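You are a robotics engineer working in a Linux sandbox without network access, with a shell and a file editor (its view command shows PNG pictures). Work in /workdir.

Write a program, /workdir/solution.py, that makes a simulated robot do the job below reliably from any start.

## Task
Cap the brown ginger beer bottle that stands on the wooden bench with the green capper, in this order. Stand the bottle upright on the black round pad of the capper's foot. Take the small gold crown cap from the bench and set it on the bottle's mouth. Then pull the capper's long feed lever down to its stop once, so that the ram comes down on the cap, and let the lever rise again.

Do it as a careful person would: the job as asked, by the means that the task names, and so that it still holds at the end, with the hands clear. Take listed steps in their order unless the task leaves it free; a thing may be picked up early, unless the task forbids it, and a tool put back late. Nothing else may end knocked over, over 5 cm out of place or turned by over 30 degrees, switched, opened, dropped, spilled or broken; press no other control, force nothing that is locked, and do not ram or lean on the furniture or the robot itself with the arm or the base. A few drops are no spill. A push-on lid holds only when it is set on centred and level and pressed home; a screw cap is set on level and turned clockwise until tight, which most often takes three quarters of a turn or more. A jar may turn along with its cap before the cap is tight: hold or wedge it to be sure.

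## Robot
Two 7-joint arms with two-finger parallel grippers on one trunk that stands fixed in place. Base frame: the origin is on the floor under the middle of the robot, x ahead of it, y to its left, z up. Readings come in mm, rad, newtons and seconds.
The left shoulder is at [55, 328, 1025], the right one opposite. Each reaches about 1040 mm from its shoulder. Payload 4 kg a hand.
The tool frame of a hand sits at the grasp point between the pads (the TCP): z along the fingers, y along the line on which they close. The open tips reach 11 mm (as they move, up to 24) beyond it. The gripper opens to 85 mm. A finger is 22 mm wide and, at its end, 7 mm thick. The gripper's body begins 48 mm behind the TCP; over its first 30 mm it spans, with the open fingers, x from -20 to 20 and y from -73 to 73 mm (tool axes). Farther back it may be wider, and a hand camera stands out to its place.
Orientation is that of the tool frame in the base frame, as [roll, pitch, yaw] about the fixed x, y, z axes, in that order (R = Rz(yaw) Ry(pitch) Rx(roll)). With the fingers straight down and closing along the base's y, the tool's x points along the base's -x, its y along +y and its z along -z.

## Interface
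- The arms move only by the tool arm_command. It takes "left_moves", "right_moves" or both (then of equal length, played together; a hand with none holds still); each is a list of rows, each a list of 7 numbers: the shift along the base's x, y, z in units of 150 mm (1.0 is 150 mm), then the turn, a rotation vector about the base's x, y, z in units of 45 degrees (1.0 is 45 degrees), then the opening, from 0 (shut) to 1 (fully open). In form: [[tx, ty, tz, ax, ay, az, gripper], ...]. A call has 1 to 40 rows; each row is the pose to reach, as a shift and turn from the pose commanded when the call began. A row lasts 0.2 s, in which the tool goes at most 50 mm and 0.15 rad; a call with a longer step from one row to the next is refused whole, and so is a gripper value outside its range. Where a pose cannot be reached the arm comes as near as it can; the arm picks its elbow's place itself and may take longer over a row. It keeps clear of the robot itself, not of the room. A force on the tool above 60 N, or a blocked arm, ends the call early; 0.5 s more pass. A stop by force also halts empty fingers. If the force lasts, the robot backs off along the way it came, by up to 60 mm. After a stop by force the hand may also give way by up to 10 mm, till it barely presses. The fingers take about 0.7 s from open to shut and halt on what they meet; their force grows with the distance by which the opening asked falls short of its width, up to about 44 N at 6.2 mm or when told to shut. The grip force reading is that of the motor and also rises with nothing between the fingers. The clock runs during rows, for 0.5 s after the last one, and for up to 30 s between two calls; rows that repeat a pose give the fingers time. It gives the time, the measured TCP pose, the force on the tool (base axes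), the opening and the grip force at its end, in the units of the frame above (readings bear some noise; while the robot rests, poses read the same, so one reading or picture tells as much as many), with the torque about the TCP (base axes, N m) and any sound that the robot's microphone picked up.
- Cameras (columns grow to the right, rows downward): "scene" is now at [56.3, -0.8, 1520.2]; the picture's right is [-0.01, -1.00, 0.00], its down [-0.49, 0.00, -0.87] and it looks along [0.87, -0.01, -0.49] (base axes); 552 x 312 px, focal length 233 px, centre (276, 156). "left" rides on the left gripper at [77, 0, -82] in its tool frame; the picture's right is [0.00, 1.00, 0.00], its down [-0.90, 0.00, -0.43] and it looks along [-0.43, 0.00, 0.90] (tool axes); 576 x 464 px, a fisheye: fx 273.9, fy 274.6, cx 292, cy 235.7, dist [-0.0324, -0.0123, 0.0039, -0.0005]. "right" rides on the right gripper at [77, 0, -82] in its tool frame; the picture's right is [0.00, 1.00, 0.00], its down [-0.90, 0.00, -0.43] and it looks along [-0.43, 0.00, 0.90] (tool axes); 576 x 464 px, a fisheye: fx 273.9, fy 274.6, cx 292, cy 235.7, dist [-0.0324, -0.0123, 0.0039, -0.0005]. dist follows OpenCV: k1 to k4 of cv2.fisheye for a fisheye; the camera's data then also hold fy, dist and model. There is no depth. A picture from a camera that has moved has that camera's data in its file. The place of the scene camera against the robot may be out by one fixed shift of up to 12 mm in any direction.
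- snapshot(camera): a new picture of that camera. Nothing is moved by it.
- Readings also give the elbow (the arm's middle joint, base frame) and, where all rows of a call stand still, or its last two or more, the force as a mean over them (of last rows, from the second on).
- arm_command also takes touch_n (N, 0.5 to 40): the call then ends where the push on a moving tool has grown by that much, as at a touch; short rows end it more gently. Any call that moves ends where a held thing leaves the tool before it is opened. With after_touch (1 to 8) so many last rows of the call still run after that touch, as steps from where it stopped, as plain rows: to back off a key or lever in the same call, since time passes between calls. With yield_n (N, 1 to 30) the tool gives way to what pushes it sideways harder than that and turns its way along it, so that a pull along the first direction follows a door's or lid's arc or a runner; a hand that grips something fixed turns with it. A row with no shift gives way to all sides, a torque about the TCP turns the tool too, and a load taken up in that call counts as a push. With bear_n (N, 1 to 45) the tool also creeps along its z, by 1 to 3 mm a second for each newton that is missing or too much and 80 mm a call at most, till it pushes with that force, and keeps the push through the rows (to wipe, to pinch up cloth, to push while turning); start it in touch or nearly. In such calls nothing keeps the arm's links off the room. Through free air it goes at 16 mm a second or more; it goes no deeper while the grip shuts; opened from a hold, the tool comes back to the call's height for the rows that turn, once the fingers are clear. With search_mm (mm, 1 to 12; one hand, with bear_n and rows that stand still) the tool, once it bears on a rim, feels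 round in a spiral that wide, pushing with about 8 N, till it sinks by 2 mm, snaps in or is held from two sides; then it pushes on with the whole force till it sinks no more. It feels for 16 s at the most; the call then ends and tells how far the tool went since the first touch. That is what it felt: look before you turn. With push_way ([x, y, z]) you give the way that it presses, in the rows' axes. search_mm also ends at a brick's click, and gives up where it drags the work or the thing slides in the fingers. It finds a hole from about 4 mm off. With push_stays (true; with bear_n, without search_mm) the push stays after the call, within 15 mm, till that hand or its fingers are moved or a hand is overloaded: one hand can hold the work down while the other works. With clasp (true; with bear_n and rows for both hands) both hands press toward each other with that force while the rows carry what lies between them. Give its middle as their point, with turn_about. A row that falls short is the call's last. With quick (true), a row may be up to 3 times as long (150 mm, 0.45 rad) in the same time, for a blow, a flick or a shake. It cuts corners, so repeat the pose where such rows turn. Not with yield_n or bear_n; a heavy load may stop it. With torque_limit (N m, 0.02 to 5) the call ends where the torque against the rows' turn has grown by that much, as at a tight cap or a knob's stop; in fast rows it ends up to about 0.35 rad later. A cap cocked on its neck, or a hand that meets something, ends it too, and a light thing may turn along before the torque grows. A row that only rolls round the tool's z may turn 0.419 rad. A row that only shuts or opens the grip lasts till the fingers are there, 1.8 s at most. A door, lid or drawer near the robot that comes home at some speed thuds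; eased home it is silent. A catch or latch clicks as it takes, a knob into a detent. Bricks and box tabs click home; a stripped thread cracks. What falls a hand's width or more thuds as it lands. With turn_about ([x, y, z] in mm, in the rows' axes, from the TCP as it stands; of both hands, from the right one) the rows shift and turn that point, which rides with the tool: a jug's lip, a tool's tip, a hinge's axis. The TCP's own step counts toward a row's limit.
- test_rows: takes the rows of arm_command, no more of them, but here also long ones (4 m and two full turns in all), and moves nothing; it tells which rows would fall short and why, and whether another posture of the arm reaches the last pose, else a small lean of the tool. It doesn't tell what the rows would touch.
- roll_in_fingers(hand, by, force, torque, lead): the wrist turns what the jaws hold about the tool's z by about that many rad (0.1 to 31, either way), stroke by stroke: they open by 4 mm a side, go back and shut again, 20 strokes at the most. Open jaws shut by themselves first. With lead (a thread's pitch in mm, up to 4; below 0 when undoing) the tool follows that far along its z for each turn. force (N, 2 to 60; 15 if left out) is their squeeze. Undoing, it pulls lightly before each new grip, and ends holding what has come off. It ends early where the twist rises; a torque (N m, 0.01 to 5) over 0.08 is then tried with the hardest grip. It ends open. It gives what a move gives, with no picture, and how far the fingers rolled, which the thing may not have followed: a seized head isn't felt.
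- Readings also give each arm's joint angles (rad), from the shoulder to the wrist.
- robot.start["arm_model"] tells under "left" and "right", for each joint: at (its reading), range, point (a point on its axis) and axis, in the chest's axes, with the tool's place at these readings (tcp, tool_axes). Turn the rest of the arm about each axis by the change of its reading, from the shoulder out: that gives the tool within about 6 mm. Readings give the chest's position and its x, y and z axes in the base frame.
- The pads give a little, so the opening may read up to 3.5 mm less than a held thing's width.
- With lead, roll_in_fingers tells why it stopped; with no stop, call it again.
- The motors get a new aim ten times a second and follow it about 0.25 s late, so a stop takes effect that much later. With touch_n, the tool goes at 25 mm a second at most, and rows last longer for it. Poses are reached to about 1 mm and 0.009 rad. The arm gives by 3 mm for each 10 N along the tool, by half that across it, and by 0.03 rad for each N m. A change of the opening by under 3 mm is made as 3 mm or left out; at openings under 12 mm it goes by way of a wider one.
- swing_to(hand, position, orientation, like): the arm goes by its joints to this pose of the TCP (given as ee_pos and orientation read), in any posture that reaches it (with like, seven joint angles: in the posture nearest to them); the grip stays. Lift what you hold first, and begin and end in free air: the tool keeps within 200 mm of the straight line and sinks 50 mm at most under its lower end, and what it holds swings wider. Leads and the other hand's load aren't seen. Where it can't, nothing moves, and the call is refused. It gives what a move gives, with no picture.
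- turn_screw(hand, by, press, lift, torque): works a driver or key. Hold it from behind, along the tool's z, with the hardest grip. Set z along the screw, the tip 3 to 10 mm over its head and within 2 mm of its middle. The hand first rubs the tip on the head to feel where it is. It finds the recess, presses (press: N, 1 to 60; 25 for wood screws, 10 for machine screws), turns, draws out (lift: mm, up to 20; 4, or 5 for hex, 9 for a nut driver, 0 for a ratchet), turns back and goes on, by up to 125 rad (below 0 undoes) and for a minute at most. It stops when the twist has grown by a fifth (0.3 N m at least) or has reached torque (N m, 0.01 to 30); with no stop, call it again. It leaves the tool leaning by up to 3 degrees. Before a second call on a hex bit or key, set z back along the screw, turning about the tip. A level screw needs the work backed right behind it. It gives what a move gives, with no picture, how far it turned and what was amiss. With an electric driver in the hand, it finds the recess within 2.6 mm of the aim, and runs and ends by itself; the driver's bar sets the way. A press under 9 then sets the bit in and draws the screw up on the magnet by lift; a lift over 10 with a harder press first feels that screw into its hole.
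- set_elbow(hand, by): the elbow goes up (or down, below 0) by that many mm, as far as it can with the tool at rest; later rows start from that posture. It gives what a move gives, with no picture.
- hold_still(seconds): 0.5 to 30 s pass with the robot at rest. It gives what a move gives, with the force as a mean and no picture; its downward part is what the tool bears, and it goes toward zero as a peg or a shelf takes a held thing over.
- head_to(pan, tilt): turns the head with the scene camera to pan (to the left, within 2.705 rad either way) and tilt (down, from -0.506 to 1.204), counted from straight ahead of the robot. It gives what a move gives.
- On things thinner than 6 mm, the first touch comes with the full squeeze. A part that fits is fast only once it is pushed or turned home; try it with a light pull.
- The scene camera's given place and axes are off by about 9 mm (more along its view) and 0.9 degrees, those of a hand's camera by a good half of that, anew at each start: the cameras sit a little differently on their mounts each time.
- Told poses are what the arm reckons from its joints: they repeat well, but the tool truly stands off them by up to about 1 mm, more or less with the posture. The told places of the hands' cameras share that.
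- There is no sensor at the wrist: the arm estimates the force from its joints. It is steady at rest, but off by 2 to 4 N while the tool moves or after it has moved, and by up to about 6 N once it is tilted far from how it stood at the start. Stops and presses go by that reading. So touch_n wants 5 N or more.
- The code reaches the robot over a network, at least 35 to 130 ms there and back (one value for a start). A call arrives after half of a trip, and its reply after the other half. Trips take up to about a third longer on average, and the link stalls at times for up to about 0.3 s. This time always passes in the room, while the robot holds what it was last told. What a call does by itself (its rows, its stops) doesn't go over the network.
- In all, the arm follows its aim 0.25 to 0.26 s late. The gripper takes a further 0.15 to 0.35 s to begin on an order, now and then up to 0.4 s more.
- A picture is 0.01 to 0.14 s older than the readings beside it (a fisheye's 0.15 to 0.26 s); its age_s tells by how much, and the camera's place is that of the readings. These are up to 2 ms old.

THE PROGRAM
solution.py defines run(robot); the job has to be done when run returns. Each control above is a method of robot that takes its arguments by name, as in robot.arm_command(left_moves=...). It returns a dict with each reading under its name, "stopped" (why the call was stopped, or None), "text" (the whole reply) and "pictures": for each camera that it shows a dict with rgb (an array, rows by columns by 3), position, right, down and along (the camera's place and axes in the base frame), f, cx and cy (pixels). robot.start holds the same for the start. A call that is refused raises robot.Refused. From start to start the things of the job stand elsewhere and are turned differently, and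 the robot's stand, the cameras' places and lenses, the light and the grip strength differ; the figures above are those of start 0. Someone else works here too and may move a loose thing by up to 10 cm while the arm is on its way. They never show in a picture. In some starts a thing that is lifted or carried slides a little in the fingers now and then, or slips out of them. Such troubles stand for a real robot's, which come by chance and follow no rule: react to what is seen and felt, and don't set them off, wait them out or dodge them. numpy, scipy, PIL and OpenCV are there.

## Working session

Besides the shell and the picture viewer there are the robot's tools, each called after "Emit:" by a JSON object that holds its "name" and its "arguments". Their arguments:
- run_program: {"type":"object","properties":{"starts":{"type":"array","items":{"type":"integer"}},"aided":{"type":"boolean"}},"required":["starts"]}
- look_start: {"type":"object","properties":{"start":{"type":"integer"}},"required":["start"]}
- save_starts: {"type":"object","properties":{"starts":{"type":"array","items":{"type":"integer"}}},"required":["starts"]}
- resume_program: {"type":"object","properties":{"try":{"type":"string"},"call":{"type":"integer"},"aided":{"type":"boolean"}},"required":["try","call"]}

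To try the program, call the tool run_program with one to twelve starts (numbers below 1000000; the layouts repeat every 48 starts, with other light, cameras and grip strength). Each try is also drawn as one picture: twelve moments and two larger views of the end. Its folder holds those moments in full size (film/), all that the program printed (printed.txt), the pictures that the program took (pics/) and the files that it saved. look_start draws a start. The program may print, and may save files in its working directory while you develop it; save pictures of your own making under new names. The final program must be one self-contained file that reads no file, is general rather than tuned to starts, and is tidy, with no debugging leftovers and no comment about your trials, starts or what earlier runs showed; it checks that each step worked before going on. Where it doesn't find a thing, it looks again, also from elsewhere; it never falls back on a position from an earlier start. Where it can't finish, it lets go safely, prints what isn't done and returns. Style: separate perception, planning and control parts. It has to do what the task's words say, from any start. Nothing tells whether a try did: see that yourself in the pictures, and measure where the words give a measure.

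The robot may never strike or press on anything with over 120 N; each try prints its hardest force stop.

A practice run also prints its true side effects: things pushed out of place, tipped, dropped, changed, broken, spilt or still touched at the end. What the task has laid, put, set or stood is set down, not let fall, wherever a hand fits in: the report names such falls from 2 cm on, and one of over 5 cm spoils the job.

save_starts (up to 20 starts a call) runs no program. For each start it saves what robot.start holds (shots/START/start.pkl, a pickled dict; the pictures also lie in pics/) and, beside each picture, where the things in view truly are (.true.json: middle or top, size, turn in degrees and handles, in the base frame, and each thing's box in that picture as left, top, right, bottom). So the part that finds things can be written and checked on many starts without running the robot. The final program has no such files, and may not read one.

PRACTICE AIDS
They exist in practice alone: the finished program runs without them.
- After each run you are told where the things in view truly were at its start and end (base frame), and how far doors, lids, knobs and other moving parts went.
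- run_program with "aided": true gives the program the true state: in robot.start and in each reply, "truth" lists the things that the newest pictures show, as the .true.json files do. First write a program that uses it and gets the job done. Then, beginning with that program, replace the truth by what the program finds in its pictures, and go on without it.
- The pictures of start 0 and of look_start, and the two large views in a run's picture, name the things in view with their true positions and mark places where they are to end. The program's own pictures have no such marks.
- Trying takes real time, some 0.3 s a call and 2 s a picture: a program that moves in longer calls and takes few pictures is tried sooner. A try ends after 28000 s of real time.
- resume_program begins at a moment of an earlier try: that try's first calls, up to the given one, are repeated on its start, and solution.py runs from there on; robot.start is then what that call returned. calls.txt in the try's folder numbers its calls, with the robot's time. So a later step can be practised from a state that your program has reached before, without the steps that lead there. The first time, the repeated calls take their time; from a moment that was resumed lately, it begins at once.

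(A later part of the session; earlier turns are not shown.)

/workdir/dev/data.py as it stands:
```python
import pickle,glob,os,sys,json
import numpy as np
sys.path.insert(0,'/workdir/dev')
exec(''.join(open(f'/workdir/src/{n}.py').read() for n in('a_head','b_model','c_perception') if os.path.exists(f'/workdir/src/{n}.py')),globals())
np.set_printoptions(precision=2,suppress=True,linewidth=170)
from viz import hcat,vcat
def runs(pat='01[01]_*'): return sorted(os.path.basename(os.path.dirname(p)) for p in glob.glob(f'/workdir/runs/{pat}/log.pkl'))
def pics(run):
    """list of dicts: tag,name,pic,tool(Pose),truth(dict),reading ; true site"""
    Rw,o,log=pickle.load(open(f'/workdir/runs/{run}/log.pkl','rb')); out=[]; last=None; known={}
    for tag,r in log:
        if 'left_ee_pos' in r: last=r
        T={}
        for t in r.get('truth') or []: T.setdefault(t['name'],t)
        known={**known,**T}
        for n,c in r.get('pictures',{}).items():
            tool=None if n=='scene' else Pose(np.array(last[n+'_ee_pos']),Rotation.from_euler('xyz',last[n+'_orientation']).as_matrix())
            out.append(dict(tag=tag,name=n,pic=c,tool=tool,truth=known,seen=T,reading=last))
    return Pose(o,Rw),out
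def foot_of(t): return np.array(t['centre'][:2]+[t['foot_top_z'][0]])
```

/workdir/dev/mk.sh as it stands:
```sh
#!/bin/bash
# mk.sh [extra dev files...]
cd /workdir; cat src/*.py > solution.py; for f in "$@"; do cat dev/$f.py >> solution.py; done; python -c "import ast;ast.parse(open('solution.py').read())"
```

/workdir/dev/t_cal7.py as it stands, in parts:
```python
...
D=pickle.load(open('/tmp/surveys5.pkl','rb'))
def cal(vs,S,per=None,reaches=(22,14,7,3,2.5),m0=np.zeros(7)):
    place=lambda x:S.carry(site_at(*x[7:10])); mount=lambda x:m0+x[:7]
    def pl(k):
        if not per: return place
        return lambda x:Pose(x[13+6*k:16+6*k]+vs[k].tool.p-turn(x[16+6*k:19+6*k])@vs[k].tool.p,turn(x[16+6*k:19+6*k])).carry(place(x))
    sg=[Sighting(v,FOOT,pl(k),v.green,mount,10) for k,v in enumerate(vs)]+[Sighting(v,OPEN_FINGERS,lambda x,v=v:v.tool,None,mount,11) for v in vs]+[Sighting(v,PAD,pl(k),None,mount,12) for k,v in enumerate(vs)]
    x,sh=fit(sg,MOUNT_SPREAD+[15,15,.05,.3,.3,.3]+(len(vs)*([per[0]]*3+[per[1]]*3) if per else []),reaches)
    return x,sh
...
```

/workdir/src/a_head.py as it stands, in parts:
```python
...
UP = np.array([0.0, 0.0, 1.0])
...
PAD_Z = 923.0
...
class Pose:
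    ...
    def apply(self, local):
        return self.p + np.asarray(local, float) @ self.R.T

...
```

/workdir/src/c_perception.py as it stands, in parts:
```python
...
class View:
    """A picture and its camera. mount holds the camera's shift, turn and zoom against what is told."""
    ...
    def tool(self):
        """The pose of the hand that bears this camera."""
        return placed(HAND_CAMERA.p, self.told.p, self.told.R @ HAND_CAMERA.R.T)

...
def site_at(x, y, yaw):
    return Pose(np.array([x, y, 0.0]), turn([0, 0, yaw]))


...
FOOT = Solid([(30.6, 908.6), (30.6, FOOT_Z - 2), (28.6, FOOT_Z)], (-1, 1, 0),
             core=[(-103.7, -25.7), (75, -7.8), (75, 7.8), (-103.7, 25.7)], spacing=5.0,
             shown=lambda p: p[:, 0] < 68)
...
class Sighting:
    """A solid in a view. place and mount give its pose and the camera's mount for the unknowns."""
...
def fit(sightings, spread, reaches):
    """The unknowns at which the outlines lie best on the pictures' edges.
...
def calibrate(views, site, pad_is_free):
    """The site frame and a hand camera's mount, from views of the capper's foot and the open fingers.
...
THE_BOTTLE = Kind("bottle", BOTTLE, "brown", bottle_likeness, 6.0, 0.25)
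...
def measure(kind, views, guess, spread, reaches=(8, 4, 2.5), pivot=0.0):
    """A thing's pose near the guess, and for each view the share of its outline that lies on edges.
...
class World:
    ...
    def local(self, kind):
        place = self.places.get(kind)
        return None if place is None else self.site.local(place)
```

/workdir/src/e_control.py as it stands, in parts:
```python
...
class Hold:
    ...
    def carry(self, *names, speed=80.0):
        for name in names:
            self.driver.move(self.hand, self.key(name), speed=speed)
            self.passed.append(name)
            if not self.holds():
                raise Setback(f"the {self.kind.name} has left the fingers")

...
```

Emit:
{"name": "run_program", "arguments": {"starts": [43,97,117,98,1022,160], "aided": true}}

```text
start 43: the program ran to its end; ended at 29 s after 15 calls; force stops 0; side effects: none; picture: runs/038_start43/film.png
truly, at the start (base frame, mm): ginger beer bottle middle [631.0, 276.0, 1011.0], turned 109.0 degrees; bottle capper foot top [792.0, 255.0, 923.0], turned -45.0 degrees; left ginger beer bottle's neck top [631.0, 276.0, 1111.0], turned 109.0 degrees; bottle capper lever middle [818.0, 234.0, 1378.0], turned to -0.0 degrees (shut 0.0, open 85.0); jam jar middle [468.0, -421.0, 1209.0], turned -143.0 degrees; jam jar middle [392.0, -492.0, 1209.0], turned -179.0 degrees; jam jar middle [540.0, -344.0, 1209.0], turned -159.0 degrees; fruit press plate middle [474.0, 516.0, 1250.0], slid to 0.0 (shut 0.0, open 172.0); jam jar middle [537.0, -494.0, 1209.0], turned -113.0 degrees; fruit press crank middle [440.0, 482.0, 1312.0], turned to 0.0 degrees (shut 0.0, open 360.0); jam jar middle [611.0, -274.0, 1209.0], turned -179.0 degrees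; jam jar middle [610.0, -424.0, 1209.0], turned -118.0 degrees; food tin middle [470.0, -419.0, 895.0], turned 180.0 degrees; food tin middle [393.0, -491.0, 895.0], turned -89.0 degrees; food tin middle [537.0, -347.0, 895.0], turned -180.0 degrees; jam jar middle [680.0, -351.0, 1209.0], turned -85.0 degrees
truly, at the end (base frame, mm): ginger beer bottle middle [631.0, 276.0, 1011.0], turned 109.0 degrees; bottle capper foot top [792.0, 255.0, 923.0], turned -45.0 degrees; crown cap middle [858.0, -133.0, 908.0], turned 67.0 degrees; left ginger beer bottle's neck top [631.0, 276.0, 1111.0], turned 109.0 degrees; bottle capper lever middle [818.0, 234.0, 1378.0], turned to -0.0 degrees (shut 0.0, open 85.0); fruit press plate middle [474.0, 516.0, 1250.0], slid to 0.0 (shut 0.0, open 172.0); fruit press crank middle [440.0, 482.0, 1312.0], turned to 0.0 degrees (shut 0.0, open 360.0); capper ram middle [792.0, 255.0, 1232.0], slid to -0.0 (shut 0.0, open 50.0); jam jar middle [611.0, -274.0, 1209.0], turned -179.0 degrees; can crusher ram middle [1004.0, -14.0, 1166.0], slid to -0.0 (shut 0.0, open 115.0); jam jar middle [540.0, -344.0, 1209.0], turned -159.0 degrees; gingham jar cover middle [198.0, 647.0, 906.0], its own corners [[202.0, 761.0, 906.0], [88.0, 653.0, 906.0], [193.0, 537.0, 906.0], [308.0, 645.0, 906.0]], 100% lying open; jam jar middle [680.0, -351.0, 1209.0], turned -85.0 degrees; can crusher lever middle [1030.0, -34.0, 1346.0], turned to -0.0 degrees (shut 0.0, open 85.0)
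truly, parts that move: bottle capper lever turns from 0 (shut) to 85 (open) degrees: -0 at the start, -0 to -0 on the way, -0 at the end; fruit press plate slides from 0 (shut) to 172 (open) mm: 0 at the start, 0 to 0 on the way, 0 at the end; fruit press crank turns from 0 (shut) to 360 (open) degrees: 0 at the start, 0 to 0 on the way, 0 at the end; capper ram slides from 0 (shut) to 50 (open) mm: -0 at the start, -0 to -0 on the way, -0 at the end; rye jar clip turns from 0 (shut) to 80 (open) degrees: -0 at the start, -0 to -0 on the way, -0 at the end; can crusher ram slides from 0 (shut) to 115 (open) mm: -0 at the start, -0 to -0 on the way, -0 at the end; can crusher lever turns from 0 (shut) to 85 (open) degrees: -0 at the start, -0 to -0 on the way, -0 at the end
Sr31 no 240 no 170 t=29.4

start 97: the program ran to its end; ended at 47 s after 23 calls; force stops 0; side effects: none; picture: runs/038_start97/film.png
truly, at the start (base frame, mm): ginger beer bottle middle [411.0, -59.0, 1011.0], turned -173.0 degrees; bottle capper foot top [590.0, -330.0, 923.0], turned -90.0 degrees; left ginger beer bottle's neck top [411.0, -59.0, 1111.0], turned -173.0 degrees; bottle capper lever middle [594.0, -363.0, 1378.0], turned to -0.0 degrees (shut 0.0, open 85.0); gingham jar cover middle [448.0, 367.0, 906.0], its own corners [[531.0, 445.0, 906.0], [374.0, 450.0, 906.0], [366.0, 293.0, 906.0], [524.0, 288.0, 906.0]], 100% lying open; capper ram middle [590.0, -330.0, 1232.0], slid to -0.0 (shut 0.0, open 50.0); ice cream maker switch middle [587.0, 502.0, 940.0], turned to -9.0 degrees (shut -9.0, open 9.0); fruit press plate middle [550.0, 80.0, 1250.0], slid to 0.0 (shut 0.0, open 172.0); fruit press crank middle [502.0, 80.0, 1312.0], turned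 to 0.0 degrees (shut 0.0, open 360.0); ice cream maker lid middle [697.0, 470.0, 1073.0], turned to -0.0 degrees (shut 0.0, open 100.0); gingham jar cover middle [448.0, 607.0, 905.0], its own corners [[524.0, 692.0, 906.0], [367.0, 683.0, 906.0], [373.0, 526.0, 906.0], [531.0, 535.0, 906.0]], 100% lying open; can crusher ram middle [550.0, -670.0, 1166.0], slid to -0.0 (shut 0.0, open 115.0); jam jar middle [88.0, -576.0, 1209.0], turned 136.0 degrees; ice cream maker middle [696.0, 470.0, 986.0], turned -90.0 degrees; food tin middle [86.0, -576.0, 895.0], turned 173.0 degrees
truly, at the end (base frame, mm): ginger beer bottle middle [411.0, -59.0, 1011.0], turned -173.0 degrees; bottle capper foot top [590.0, -330.0, 923.0], turned -90.0 degrees; crown cap middle [562.0, -518.0, 908.0], turned 144.0 degrees; left ginger beer bottle's neck top [411.0, -59.0, 1111.0], turned -173.0 degrees; bottle capper lever middle [594.0, -363.0, 1378.0], turned to -0.0 degrees (shut 0.0, open 85.0); capper ram middle [590.0, -330.0, 1232.0], slid to -0.0 (shut 0.0, open 50.0); gingham jar cover middle [448.0, 367.0, 906.0], its own corners [[531.0, 445.0, 906.0], [374.0, 450.0, 906.0], [366.0, 293.0, 906.0], [524.0, 288.0, 906.0]], 100% lying open; fruit press plate middle [550.0, 80.0, 1250.0], slid to 0.0 (shut 0.0, open 172.0); fruit press crank middle [502.0, 80.0, 1312.0], turned to 0.0 degrees (shut 0.0, open 360.0); ice cream maker lid middle [697.0, 470.0, 1073.0], turned to -0.0 degrees (shut 0.0, open 100.0); can crusher ram middle [550.0, -670.0, 1166.0], slid to -0.0 (shut 0.0, open 115.0); strawberry middle [745.0, -130.0, 925.0], turned -178.0 degrees; gingham jar cover middle [448.0, 607.0, 905.0], its own corners [[524.0, 692.0, 906.0], [367.0, 683.0, 906.0], [373.0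, 526.0, 906.0], [531.0, 535.0, 906.0]], 100% lying open; strawberry middle [768.0, -158.0, 924.0], turned -90.0 degrees; berry bowl middle [770.0, -130.0, 926.0], turned -180.0 degrees; ice cream maker middle [696.0, 470.0, 986.0], turned -90.0 degrees
truly, parts that move: bottle capper lever turns from 0 (shut) to 85 (open) degrees: -0 at the start, -0 to -0 on the way, -0 at the end; capper ram slides from 0 (shut) to 50 (open) mm: -0 at the start, -0 to -0 on the way, -0 at the end; ice cream maker switch turns from -9 (shut) to 9 (open) degrees: -9 at the start, -9 to -9 on the way, -9 at the end; fruit press plate slides from 0 (shut) to 172 (open) mm: 0 at the start, 0 to 0 on the way, 0 at the end; fruit press crank turns from 0 (shut) to 360 (open) degrees: 0 at the start, 0 to 0 on the way, 0 at the end; ice cream maker lid turns from 0 (shut) to 100 (open) degrees: -0 at the start, -0 to -0 on the way, -0 at the end; can crusher ram slides from 0 (shut) to 115 (open) mm: -0 at the start, -0 to -0 on the way, -0 at the end; can crusher lever turns from 0 (shut) to 85 (open) degrees: -0 at the start, -0 to -0 on the way, -0 at the end
Sr59 Vr54 Vr35 t=46.8

start 117: the program ran to its end; ended at 57 s after 24 calls; force stops 0; side effects: none; picture: runs/038_start117/film.png
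truly, at the start (base frame, mm): ginger beer bottle middle [581.0, -146.0, 1011.0], turned 83.0 degrees; bottle capper foot top [590.0, -330.0, 923.0], turned -90.0 degrees; crown cap middle [438.0, -302.0, 908.0], turned 153.0 degrees; left ginger beer bottle's neck top [581.0, -146.0, 1111.0], turned 83.0 degrees; bottle capper lever middle [594.0, -363.0, 1378.0], turned to -0.0 degrees (shut 0.0, open 85.0); gingham jar cover middle [448.0, 367.0, 906.0], its own corners [[531.0, 445.0, 906.0], [374.0, 450.0, 906.0], [366.0, 293.0, 906.0], [524.0, 288.0, 906.0]], 100% lying open; capper ram middle [590.0, -330.0, 1232.0], slid to -0.0 (shut 0.0, open 50.0); fruit press plate middle [550.0, 80.0, 1250.0], slid to 0.0 (shut 0.0, open 172.0); fruit press crank middle [502.0, 80.0, 1312.0], turned to 0.0 degrees (shut 0.0, open 360.0); ice cream maker lid middle [697.0, 470.0, 1073.0], turned to -0.0 degrees (shut 0.0, open 100.0); gingham jar cover middle [448.0, 607.0, 905.0], its own corners [[524.0, 692.0, 906.0], [367.0, 683.0, 906.0], [373.0, 526.0, 906.0], [531.0, 535.0, 906.0]], 100% lying open; can crusher ram middle [550.0, -670.0, 1166.0], slid to -0.0 (shut 0.0, open 115.0); ice cream maker middle [696.0, 470.0, 986.0], turned -90.0 degrees; food tin middle [86.0, -576.0, 895.0], turned 173.0 degrees
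truly, at the end (base frame, mm): ginger beer bottle middle [581.0, -146.0, 1011.0], turned 83.0 degrees; bottle capper foot top [590.0, -330.0, 923.0], turned -90.0 degrees; crown cap middle [438.0, -302.0, 908.0], turned 153.0 degrees; left ginger beer bottle's neck top [581.0, -146.0, 1111.0], turned 83.0 degrees; bottle capper lever middle [594.0, -363.0, 1378.0], turned to -0.0 degrees (shut 0.0, open 85.0); capper ram middle [590.0, -330.0, 1232.0], slid to -0.0 (shut 0.0, open 50.0); gingham jar cover middle [448.0, 367.0, 906.0], its own corners [[531.0, 445.0, 906.0], [374.0, 450.0, 906.0], [366.0, 293.0, 906.0], [524.0, 288.0, 906.0]], 100% lying open; can crusher ram middle [550.0, -670.0, 1166.0], slid to -0.0 (shut 0.0, open 115.0); fruit press plate middle [550.0, 80.0, 1250.0], slid to 0.0 (shut 0.0, open 172.0); fruit press crank middle [502.0, 80.0, 1312.0], turned to 0.0 degrees (shut 0.0, open 360.0); ice cream maker lid middle [697.0, 470.0, 1073.0], turned to -0.0 degrees (shut 0.0, open 100.0); gingham jar cover middle [448.0, 607.0, 905.0], its own corners [[524.0, 692.0, 906.0], [367.0, 683.0, 906.0], [373.0, 526.0, 906.0], [531.0, 535.0, 906.0]], 100% lying open; strawberry middle [768.0, -158.0, 924.0], turned -90.0 degrees; strawberry middle [745.0, -130.0, 925.0], turned -178.0 degrees; ice cream maker middle [696.0, 470.0, 986.0], turned -90.0 degrees; berry bowl middle [770.0, -130.0, 926.0], turned -180.0 degrees
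truly, parts that move: bottle capper lever turns from 0 (shut) to 85 (open) degrees: -0 at the start, -0 to -0 on the way, -0 at the end; capper ram slides from 0 (shut) to 50 (open) mm: -0 at the start, -0 to -0 on the way, -0 at the end; fruit press plate slides from 0 (shut) to 172 (open) mm: 0 at the start, 0 to 0 on the way, 0 at the end; fruit press crank turns from 0 (shut) to 360 (open) degrees: 0 at the start, 0 to 0 on the way, 0 at the end; ice cream maker lid turns from 0 (shut) to 100 (open) degrees: -0 at the start, -0 to -0 on the way, -0 at the end; can crusher ram slides from 0 (shut) to 115 (open) mm: -0 at the start, -0 to -0 on the way, -0 at the end; can crusher lever turns from 0 (shut) to 85 (open) degrees: -0 at the start, -0 to -0 on the way, -0 at the end
Sr43 Vr47 Vr33 t=56.8

start 98: the program ran to its end; ended at 25 s after 14 calls; force stops 0; side effects: none; picture: runs/038_start98/film.png
truly, at the start (base frame, mm): ginger beer bottle middle [499.0, 272.0, 1011.0], turned -165.0 degrees; bottle capper foot top [651.0, 255.0, 923.0], turned -45.0 degrees; crown cap middle [589.0, 71.0, 908.0], turned -85.0 degrees; left ginger beer bottle's neck top [499.0, 272.0, 1111.0], turned -165.0 degrees; bottle capper lever middle [676.0, 234.0, 1378.0], turned to -0.0 degrees (shut 0.0, open 85.0); jam jar middle [399.0, -344.0, 1209.0], turned -159.0 degrees; jam jar middle [470.0, -274.0, 1209.0], turned -179.0 degrees; jam jar middle [327.0, -421.0, 1209.0], turned -143.0 degrees; jam jar middle [469.0, -424.0, 1209.0], turned -118.0 degrees; jam jar middle [538.0, -351.0, 1209.0], turned -85.0 degrees; fruit press plate middle [332.0, 516.0, 1250.0], slid to 0.0 (shut 0.0, open 172.0); jam jar middle [396.0, -494.0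, 1209.0], turned -113.0 degrees; storage jar middle [471.0, -297.0, 1550.0], turned -139.0 degrees; capper ram middle [651.0, 255.0, 1232.0], slid to -0.0 (shut 0.0, open 50.0); berry bowl middle [636.0, 523.0, 926.0], turned -135.0 degrees; strawberry middle [655.0, 502.0, 924.0], turned -45.0 degrees
truly, at the end (base frame, mm): ginger beer bottle middle [499.0, 272.0, 1011.0], turned -165.0 degrees; bottle capper foot top [651.0, 255.0, 923.0], turned -45.0 degrees; crown cap middle [589.0, 71.0, 908.0], turned -85.0 degrees; left ginger beer bottle's neck top [499.0, 272.0, 1111.0], turned -165.0 degrees; bottle capper lever middle [676.0, 234.0, 1378.0], turned to -0.0 degrees (shut 0.0, open 85.0); fruit press plate middle [332.0, 516.0, 1250.0], slid to 0.0 (shut 0.0, open 172.0); fruit press crank middle [298.0, 482.0, 1312.0], turned to 0.0 degrees (shut 0.0, open 360.0); capper ram middle [651.0, 255.0, 1232.0], slid to -0.0 (shut 0.0, open 50.0); jam jar middle [470.0, -274.0, 1209.0], turned -179.0 degrees; strawberry middle [619.0, 506.0, 925.0], turned -133.0 degrees; strawberry middle [616.0, 537.0, 923.0], turned 137.0 degrees; berry bowl middle [636.0, 523.0, 926.0], turned -135.0 degrees; strawberry middle [655.0, 502.0, 924.0], turned -45.0 degrees; strawberry middle [654.0, 540.0, 926.0], turned 45.0 degrees; can crusher ram middle [863.0, -14.0, 1166.0], slid to -0.0 (shut 0.0, open 115.0); jam jar middle [399.0, -344.0, 1209.0], turned -159.0 degrees
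truly, parts that move: bottle capper lever turns from 0 (shut) to 85 (open) degrees: -0 at the start, -0 to -0 on the way, -0 at the end; fruit press plate slides from 0 (shut) to 172 (open) mm: 0 at the start, 0 to 0 on the way, 0 at the end; capper ram slides from 0 (shut) to 50 (open) mm: -0 at the start, -0 to -0 on the way, -0 at the end; can crusher ram slides from 0 (shut) to 115 (open) mm: -0 at the start, -0 to -0 on the way, -0 at the end; fruit press crank turns from 0 (shut) to 360 (open) degrees: 0 at the start, 0 to 0 on the way, 0 at the end
Sr58 no 240 no 170 t=25.3

start 1022: the program ran to its end; ended at 27 s after 14 calls; force stops 0; side effects: none; picture: runs/038_start1022/film.png
truly, at the start (base frame, mm): ginger beer bottle middle [544.0, 305.0, 1011.0], turned 2.0 degrees; bottle capper foot top [686.0, 290.0, 923.0], turned -45.0 degrees; crown cap middle [651.0, -4.0, 908.0], turned -25.0 degrees; left ginger beer bottle's neck top [544.0, 305.0, 1111.0], turned 2.0 degrees; bottle capper lever middle [712.0, 270.0, 1378.0], turned to -0.0 degrees (shut 0.0, open 85.0); jam jar middle [434.0, -309.0, 1209.0], turned -159.0 degrees; jam jar middle [362.0, -385.0, 1209.0], turned -143.0 degrees; jam jar middle [505.0, -239.0, 1209.0], turned -179.0 degrees; jam jar middle [504.0, -389.0, 1209.0], turned -118.0 degrees; jam jar middle [431.0, -458.0, 1209.0], turned -113.0 degrees; jam jar middle [286.0, -457.0, 1209.0], turned -179.0 degrees; jam jar middle [574.0, -316.0, 1209.0], turned -85.0 degrees; fruit press plate middle [368.0, 552.0, 1250.0], slid to 0.0 (shut 0.0, open 172.0); fruit press crank middle [334.0, 517.0, 1312.0], turned to 0.0 degrees (shut 0.0, open 360.0); jam jar middle [359.0, -531.0, 1209.0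], turned -131.0 degrees; storage jar middle [506.0, -261.0, 1550.0], turned -139.0 degrees
truly, at the end (base frame, mm): ginger beer bottle middle [544.0, 305.0, 1011.0], turned 2.0 degrees; bottle capper foot top [686.0, 290.0, 923.0], turned -45.0 degrees; crown cap middle [651.0, -4.0, 908.0], turned -25.0 degrees; left ginger beer bottle's neck top [544.0, 305.0, 1111.0], turned 2.0 degrees; bottle capper lever middle [712.0, 270.0, 1378.0], turned to -0.0 degrees (shut 0.0, open 85.0); jam jar middle [434.0, -309.0, 1209.0], turned -159.0 degrees; jam jar middle [362.0, -385.0, 1209.0], turned -143.0 degrees; jam jar middle [505.0, -239.0, 1209.0], turned -179.0 degrees; capper ram middle [686.0, 290.0, 1232.0], slid to -0.0 (shut 0.0, open 50.0); jam jar middle [504.0, -389.0, 1209.0], turned -118.0 degrees; jam jar middle [431.0, -458.0, 1209.0], turned -113.0 degrees; jam jar middle [286.0, -457.0, 1209.0], turned -179.0 degrees; jam jar middle [574.0, -316.0, 1209.0], turned -85.0 degrees; jam jar middle [359.0, -531.0, 1209.0], turned -131.0 degrees; fruit press plate middle [368.0, 552.0, 1250.0], slid to 0.0 (shut 0.0, open 172.0); food tin middle [431.0, -312.0, 895.0], turned -180.0 degrees
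truly, parts that move: bottle capper lever turns from 0 (shut) to 85 (open) degrees: -0 at the start, -0 to -0 on the way, -0 at the end; fruit press plate slides from 0 (shut) to 172 (open) mm: 0 at the start, 0 to 0 on the way, 0 at the end; fruit press crank turns from 0 (shut) to 360 (open) degrees: 0 at the start, 0 to 0 on the way, 0 at the end; capper ram slides from 0 (shut) to 50 (open) mm: -0 at the start, -0 to -0 on the way, -0 at the end
Sl33 no 240 no 170 t=26.8

start 160: the program ran to its end; ended at 43 s after 20 calls; force stops 0; side effects: none; picture: runs/038_start160/film.png
truly, at the start (base frame, mm): ginger beer bottle middle [354.0, 318.0, 1011.0], turned 20.0 degrees; bottle capper foot top [686.0, 290.0, 923.0], turned -45.0 degrees; crown cap middle [643.0, 31.0, 908.0], turned -141.0 degrees; left ginger beer bottle's neck top [354.0, 318.0, 1111.0], turned 20.0 degrees; bottle capper lever middle [712.0, 270.0, 1378.0], turned to -0.0 degrees (shut 0.0, open 85.0); jam jar middle [434.0, -309.0, 1209.0], turned -159.0 degrees; jam jar middle [362.0, -385.0, 1209.0], turned -143.0 degrees; jam jar middle [505.0, -239.0, 1209.0], turned -179.0 degrees; jam jar middle [504.0, -389.0, 1209.0], turned -118.0 degrees; jam jar middle [431.0, -458.0, 1209.0], turned -113.0 degrees; jam jar middle [286.0, -457.0, 1209.0], turned -179.0 degrees; jam jar middle [574.0, -316.0, 1209.0], turned -85.0 degrees; fruit press plate middle [368.0, 552.0, 1250.0], slid to 0.0 (shut 0.0, open 172.0); fruit press crank middle [334.0, 517.0, 1312.0], turned to 0.0 degrees (shut 0.0, open 360.0); jam jar middle [359.0, -531.0, 1209.0], turned -131.0 degrees; capper ram middle [686.0, 290.0, 1232.0], slid to -0.0 (shut 0.0, open 50.0)
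truly, at the end (base frame, mm): ginger beer bottle middle [354.0, 318.0, 1011.0], turned 20.0 degrees; bottle capper foot top [686.0, 290.0, 923.0], turned -45.0 degrees; crown cap middle [643.0, 31.0, 908.0], turned -141.0 degrees; left ginger beer bottle's neck top [354.0, 318.0, 1111.0], turned 20.0 degrees; bottle capper lever middle [712.0, 270.0, 1378.0], turned to -0.0 degrees (shut 0.0, open 85.0); capper ram middle [686.0, 290.0, 1232.0], slid to -0.0 (shut 0.0, open 50.0); fruit press plate middle [368.0, 552.0, 1250.0], slid to 0.0 (shut 0.0, open 172.0); fruit press crank middle [334.0, 517.0, 1312.0], turned to 0.0 degrees (shut 0.0, open 360.0); strawberry middle [654.0, 541.0, 925.0], turned -133.0 degrees; strawberry middle [690.0, 538.0, 924.0], turned -45.0 degrees; can crusher ram middle [898.0, 21.0, 1166.0], slid to -0.0 (shut 0.0, open 115.0); berry bowl middle [672.0, 559.0, 926.0], turned -135.0 degrees; strawberry middle [652.0, 573.0, 923.0], turned 137.0 degrees; strawberry middle [689.0, 575.0, 926.0], turned 45.0 degrees; empty drink can middle [995.0, 203.0, 962.0], turned -45.0 degrees
truly, parts that move: bottle capper lever turns from 0 (shut) to 85 (open) degrees: -0 at the start, -0 to -0 on the way, -0 at the end; fruit press plate slides from 0 (shut) to 172 (open) mm: 0 at the start, 0 to 0 on the way, 0 at the end; fruit press crank turns from 0 (shut) to 360 (open) degrees: 0 at the start, 0 to 0 on the way, 0 at the end; capper ram slides from 0 (shut) to 50 (open) mm: -0 at the start, -0 to -0 on the way, -0 at the end; can crusher ram slides from 0 (shut) to 115 (open) mm: -0 at the start, -0 to -0 on the way, -0 at the end; can crusher lever turns from 0 (shut) to 85 (open) degrees: -0 at the start, -0 to -0 on the way,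 -0 at the end
Sr32 Vr46 Vr35 t=42.6
```

```bash
cd /workdir; dev/mk.sh; cd dev; cat > t_cal8.py <<'EOF'
from t_cal7 import *
def g(run):
    S,P=pics(run); vs=[View(p['pic']) for p in P if p['tag'].startswith('snapshot') and p['name']!='scene']
    s=run+f' {len(vs)} '+str(S.local(vs[2].tool.p).round())
    for idx,per in(([1,2,3],None),([0,2,4],None),([0,2,4],(0.5,.002)),([0,1,2,3,4],None),([0,2,4,5],None),([0,2,4,6],None),([0,2,4,6],(.5,.002))):
        if max(idx)<len(vs): x,sh=cal([vs[i] for i in idx],S,per); s+=f'\n   {idx} {per} {x[7:9]} mount {x[:3]} {x[3:7]*1000} sh {np.array(sh[:len(idx)])}'
    return s
with Pool(2) as p: print('\n'.join(p.map(g,runs('038*'))))
EOF
python t_cal8.py
```

```text
038_start1022 5 [-233.   62. 1197.]
   [1, 2, 3] None [-2.96 -0.64] mount [ 0.61  2.71 -9.39] [ 4.18  4.03 -7.66 -1.8 ] sh [1. 1. 1.]
   [0, 2, 4] None [-2.76 -0.47] mount [ 0.67  2.71 -9.2 ] [ 4.43  3.86 -6.96 -2.59] sh [0.98 1.   1.  ]
   [0, 2, 4] (0.5, 0.002) [-2.68 -0.44] mount [ 0.79  2.66 -9.18] [ 3.96  3.02 -6.61 -2.76] sh [0.98 1.   1.  ]
   [0, 1, 2, 3, 4] None [-2.94 -0.56] mount [ 0.62  2.72 -9.25] [ 4.31  3.83 -7.87 -2.62] sh [0.98 1.   1.   1.   1.  ]
038_start117 7 [-227.   53. 1197.]
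   [1, 2, 3] None [-0.41 -0.17] mount [ 3.32  2.46 -5.95] [-1.65 -4.09 -9.42 -0.51] sh [1. 1. 1.]
   [0, 2, 4] None [-0.37 -0.4 ] mount [ 3.31  2.34 -5.9 ] [ -2.6   -4.14 -10.15  -0.76] sh [1. 1. 1.]
   [0, 2, 4] (0.5, 0.002) [-0.14 -0.54] mount [ 3.19  2.32 -5.92] [ -2.76  -3.25 -10.39  -0.64] sh [1. 1. 1.]
   [0, 1, 2, 3, 4] None [-0.44 -0.31] mount [ 3.22  2.37 -5.93] [ -2.33  -3.65 -10.55  -0.69] sh [1. 1. 1. 1. 1.]
   [0, 2, 4, 5] None [-0.55 -0.48] mount [ 3.24  2.34 -6.03] [ -2.31  -3.95 -10.97   0.3 ] sh [1.   1.   1.   0.98]
   [0, 2, 4, 6] None [-0.49 -0.55] mount [ 3.23  2.32 -6.04] [ -2.37  -3.87 -10.94   0.67] sh [1.   1.   1.   0.83]
   [0, 2, 4, 6] (0.5, 0.002) [-0.39 -0.74] mount [ 3.2   2.29 -5.88] [ -2.99  -3.39 -10.47  -0.6 ] sh [1.   1.   1.   0.83]
038_start160 7 [-333.    4. 1188.]
   [1, 2, 3] None [1.27 2.42] mount [-2.43  0.02  8.48] [ 0.01 10.11  0.92 -0.85] sh [1.   0.97 0.99]
   [0, 2, 4] None [1.05 2.55] mount [-2.47 -0.04  8.43] [-0.29 10.33  0.85 -0.69] sh [0.99 0.98 0.98]
   [0, 2, 4] (0.5, 0.002) [1.23 2.63] mount [-2.36 -0.03  8.41] [-0.15  9.5   1.13 -0.67] sh [0.99 0.99 0.98]
   [0, 1, 2, 3, 4] None [1.19 2.48] mount [-2.48 -0.03  8.5 ] [-0.4  10.34  0.61 -1.24] sh [0.99 1.   0.97 0.99 0.98]
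   [0, 2, 4, 5] None [0.71 2.4 ] mount [-2.52 -0.02  8.3 ] [ 0.03 10.49  0.46  0.61] sh [1.   0.98 0.99 0.99]
   [0, 2, 4, 6] None [0.61 2.2 ] mount [-2.59 -0.03  8.27] [ 0.05 10.99  0.09  0.9 ] sh [0.99 0.98 0.98 0.94]
   [0, 2, 4, 6] (0.5, 0.002) [0.32 2.17] mount [-2.36 -0.07  8.45] [-0.43  9.56  1.24 -0.07] sh [0.99 0.98 0.98 0.96]
038_start43 5 [-334.   -3. 1187.]
   [1, 2, 3] None [4.85 0.08] mount [  5.87   3.79 -10.16] [ 4.53  2.22 -3.87  0.78] sh [1. 1. 1.]
   [0, 2, 4] None [4.21 0.04] mount [  6.02   3.7  -10.09] [ 3.62  1.17 -3.6   0.54] sh [1. 1. 1.]
   [0, 2, 4] (0.5, 0.002) [3.83 0.05] mount [  6.02   3.62 -10.07] [ 2.88  1.16 -3.62  0.45] sh [1. 1. 1.]
   [0, 1, 2, 3, 4] None [4.47 0.1 ] mount [  5.96   3.78 -10.22] [ 4.04  1.66 -3.63  1.09] sh [1. 1. 1. 1. 1.]
038_start97 7 [-234.    0. 1197.]
   [1, 2, 3] None [ 3.1  -2.06] mount [-4.08  3.03 -7.34] [-1.2   1.58  1.64  0.53] sh [1. 1. 1.]
   [0, 2, 4] None [ 2.75 -2.32] mount [-4.15  2.93 -7.11] [-1.95  1.99  1.33 -0.54] sh [1. 1. 1.]
   [0, 2, 4] (0.5, 0.002) [ 2.74 -2.27] mount [-4.09  2.91 -7.12] [-2.06  1.55  1.49 -0.47] sh [1. 1. 1.]
   [0, 1, 2, 3, 4] None [ 2.93 -2.23] mount [-4.15  2.99 -7.31] [-1.61  2.02  1.28  0.32] sh [1. 1. 1. 1. 1.]
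   [0, 2, 4, 5] None [ 2.59 -2.15] mount [-4.13  2.96 -7.21] [-1.64  2.06  1.7   0.34] sh [1. 1. 1. 1.]
   [0, 2, 4, 6] None [ 2.69 -2.21] mount [-4.1   2.94 -7.17] [-1.84  1.79  1.58 -0.23] sh [1.  1.  1.  0.2]
   [0, 2, 4, 6] (0.5, 0.002) [ 2.39 -1.44] mount [-4.1   2.89 -7.14] [-2.26  1.73  1.42  0.05] sh [1.   1.   1.   0.89]
038_start98 5 [-338.    3. 1187.]
   [1, 2, 3] None [-3.01 -0.16] mount [-0.71 -1.36 -1.58] [ 1.27  3.45  4.44 -2.9 ] sh [1. 1. 1.]
   [0, 2, 4] None [-3.19 -0.39] mount [-0.77 -1.57 -1.57] [ 0.08  3.91  4.52 -2.61] sh [1. 1. 1.]
   [0, 2, 4] (0.5, 0.002) [-2.6  -0.35] mount [-0.7  -1.51 -1.59] [ 0.71  3.46  4.7  -2.56] sh [1. 1. 1.]
   [0, 1, 2, 3, 4] None [-3.17 -0.32] mount [-0.74 -1.54 -1.46] [ 0.13  3.73  4.6  -3.9 ] sh [1. 1. 1. 1. 1.]
```

```bash
cd /workdir/dev; cat > t_cal9.py <<'EOF'
from t_cal7 import *
def close_site(views,site,use_pad=False):
    place=lambda x:site.carry(site_at(*x[:3]))
    sg=[Sighting(v,FOOT,place,v.green) for v in views]
    x,sh=fit(sg,[4,4,0.003,0.2],(7,4,2.5)); return place(x),sh
def g(k):
    n,p,R,pics_,after,tb=D[k]; S=Pose(p,R)
    if tb is None or len(after)<2: return None
    site,m=calibrate([View(q) for q in pics_[:3]],S,True); vs=[View(q,m) for q in after]
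    b,sh=measure(THE_BOTTLE,vs,Pose(site.apply(PAD_Z*UP),np.eye(3)),[6,6,2,0,0],(14,7,3))
    s2,sh2=close_site(vs,site); s3,_=close_site(vs[1:],site); s4,sh4=close_site([View(q,m) for q in pics_[3:5]],site)
    return n,np.concatenate([S.local(tb)[:2],S.local(site.p)[:2],site.local(b.p)[:2],s2.local(b.p)[:2],s3.local(b.p)[:2],S.local(s4.p)[:2],sh2,sh4])
with Pool(2) as p: R=[r for r in p.map(g,range(len(D))) if r]
np.set_printoptions(precision=1)
X=np.array([r[1] for r in R])
print('true | site err | own | rel2 | rel1 | site by look/near | shares')
for n,x in R:
    if np.linalg.norm(x[:2])>2.2 or np.linalg.norm(x[6:8]-x[:2])>2.5 or np.linalg.norm(x[2:4])>2.5: print(n,*[x[i:i+2] for i in range(0,16,2)])
np.set_printoptions(precision=2)
print(len(X),'true',X[:,:2].mean(0),X[:,:2].std(0))
for name,i in(('site',2),('own',4),('rel2',6),('rel1',8),('near',10)): e=X[:,i:i+2]-X[:,:2]; print(name,'minus true',e.mean(0),e.std(0),np.abs(e).max(0))
print('near site err',X[:,10:12].mean(0),X[:,10:12].std(0),np.abs(X[:,10:12]).max(0))
e=X[:,:2]-X[:,2:4]+X[:,10:12]; print('placement if near site used',e.mean(0),e.std(0),np.abs(e).max(0))
EOF
python t_cal9.py
```

```text
true | site err | own | rel2 | rel1 | site by look/near | shares
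020_start117l [-3.  4.] [-1.7  3.5] [ 1.4 -1.5] [-1.4  3.3] [-1.3  2.9] [-1. -4.] [0.3 0.7] [0.5 0.5]
020_start98r [-2.8  0. ] [-3.1 -0. ] [-0.   0.8] [-1.2  0.8] [-1.5  0.6] [-1.9  0.4] [0.6 0.7] [0.8 0.8]
021_start110l [-0.7  9.2] [-0.1  0.4] [0.2 8.7] [0.5 8.9] [0.3 8.6] [-0.8 -0. ] [0.6 0.8] [0.8 0.8]
021_start128r [ 7.1 -5.7] [-2.4  0.2] [ 8.5 -7.5] [ 7.9 -6.8] [ 7.8 -6.9] [-2.2 -0.7] [0.6 0.7] [0.9 0. ]
021_start97r [-9. -1.] [ 2.9 -2. ] [-12.3   1.5] [-7.5 -0.4] [-7.6 -0. ] [ 1.7 -1.8] [0.4 0.7] [0.2 0. ]
023_start117l [-3.  5.] [-1.9  4.1] [ 0.9 -0. ] [-2.2  4.2] [-2.5  4.4] [-0.4 -3.3] [0.4 0.7] [0.5 0.5]
023_start120r [-2.1 -0.7] [-0.9  1. ] [ 0.5 -0.8] [ 2.  -0.4] [ 0.7 -0.3] [-0.4 -1.3] [0.5 0.6] [0.3 0. ]
024_start144r [-2.8 -1.4] [-2.2 -1.1] [-0.7 -0. ] [-0.8 -0.9] [-1.3 -0.5] [-2.4 -0.9] [0.6 0.6] [0.8 0.5]
024_start152l [-2.1 -0.7] [-1.2 -0.7] [-0.2 -0.8] [-0.5 -0.8] [-0.8 -0.9] [-2.1 -0.3] [0.6 0.8] [0.6 0.8]
024_start159r [-2.8  0. ] [-1.1  0.2] [-1.1  0.2] [0.6 0.6] [-0.3  0.5] [-0.8 -0.4] [0.6 0.6] [0.3 0.5]
024_start160r [0.  2.8] [1.3 2.7] [-0.4  0.2] [0.6 1.6] [0.9 1.7] [0.7 0.3] [0.7 0.7] [0.7 0.7]
024_start164r [-1.4 -1.4] [-0.1 -0.8] [ 0.1 -0.8] [ 1.1 -0.7] [ 0.5 -0.6] [-1.  -1.8] [0.5 0.6] [0.8 0.9]
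024_start166l [-2.  1.] [-0.6 -0.6] [ 0.  -0.5] [ 0.4 -0.2] [ 0.4 -0.3] [0.8 0.4] [0.5 0.7] [0.9 0.7]
025_start160r [0.  1.4] [1.3 2.4] [-1.9  0.2] [0.5 1.3] [0.5 1.1] [0.2 0.5] [0.6 0.8] [0.8 0.7]
025_start167r [-1.4  0. ] [-0.4  0.1] [-0.2 -0.5] [ 3.1 -0.6] [ 0.5 -0.9] [-3.6 -0. ] [0.8 0.7] [0.4 1. ]
025_start172r [-0.7 -0.7] [ 0.8 -0.6] [1.2 0.3] [2.6 0.7] [2.5 1. ] [-2.9 -1.7] [0.5 0.7] [0.5 0.9]
025_start174l [-2.1  0.7] [-1.3  0.7] [-0.8  0.7] [0.2 0.5] [-0.3  0.5] [-1.2  1.5] [0.6 0.7] [0.9 0. ]
025_start175r [-0.7 -2.1] [ 0.4 -1. ] [-0.2 -0.6] [ 0.2 -2.4] [ 0.1 -2. ] [0.  0.2] [0.6 0.8] [0.8 0.9]
025_start179r [-2.1 -0.7] [-1.5 -0.3] [ 0.8 -0.7] [ 0.6 -0.6] [ 0.5 -0.4] [-1.4 -1.2] [0.6 0.8] [0.5 0.7]
026_start200l [-1.4  1.4] [-1.3  1.1] [0.2 0.8] [3.4 0.7] [0.3 0.8] [-2.2 -0.1] [0.5 0.6] [0.4 0.5]
026_start225l [-2.1 -0.7] [-1.3 -0.7] [-0.6 -0.2] [ 1.3 -0.6] [-0.8  0.1] [-1.  -0.3] [0.6 0.6] [0.7 0.8]
033_start1010r [-1.4  2.8] [-1.2  2.4] [0.1 1.1] [0.4 1.8] [0.1 1.9] [-1.3  1.9] [0.6 0.7] [0.8 0.8]
033_start1011r [-1.4 -1.4] [-1.5 -2.3] [-0.4 -0.4] [-0.5 -0.4] [-0.6 -0.2] [-1.1 -1.6] [0.5 0.8] [0.8 0.9]
033_start1017r [2.1 0.7] [ 2.4 -0. ] [ 0.5 -0.1] [2.7 0.9] [2.2 1. ] [ 1.9 -1.6] [0.6 0.7] [0.6 0.7]
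033_start1022l [-1.4 -1.4] [-2.9 -0.5] [-0.3 -0.7] [ 0.3 -0.7] [-0.7 -0.5] [-2.8  0.4] [0.5 0.7] [0.8 0.8]
037_start43r [3.5 0.7] [5.2 0.1] [ 0.7 -0.3] [-1.7  0.3] [-0.9  0. ] [ 1.4 -1.9] [0.6 0.6] [0.8 0.9]
53 true [-0.88  0.16] [1.99 1.97]
site minus true [0.53 0.15] [2.19 1.65] [11.92  8.81]
own minus true [ 0.94 -0.29] [1.38 1.33] [4.4  5.49]
rel2 minus true [ 1.63 -0.  ] [1.39 0.66] [5.21 1.51]
rel1 minus true [1.28 0.  ] [1.05 0.75] [4.48 1.68]
near minus true [ 0.13 -0.53] [2.32 2.35] [10.73  9.22]
near site err [-0.75 -0.37] [1.28 1.15] [3.6  4.04]
placement if near site used [-1.28 -0.52] [2.13 1.89] [10.19  8.78]
```

```bash
cd /workdir; dev/mk.sh; cmp solution.py dev/cand_034.py && cmp solution.py runs/035_start43/solution.py && echo "clean build in place"; ls runs | grep -c "start20[0-9][0-9]$"
```

```text
clean build in place
0
```

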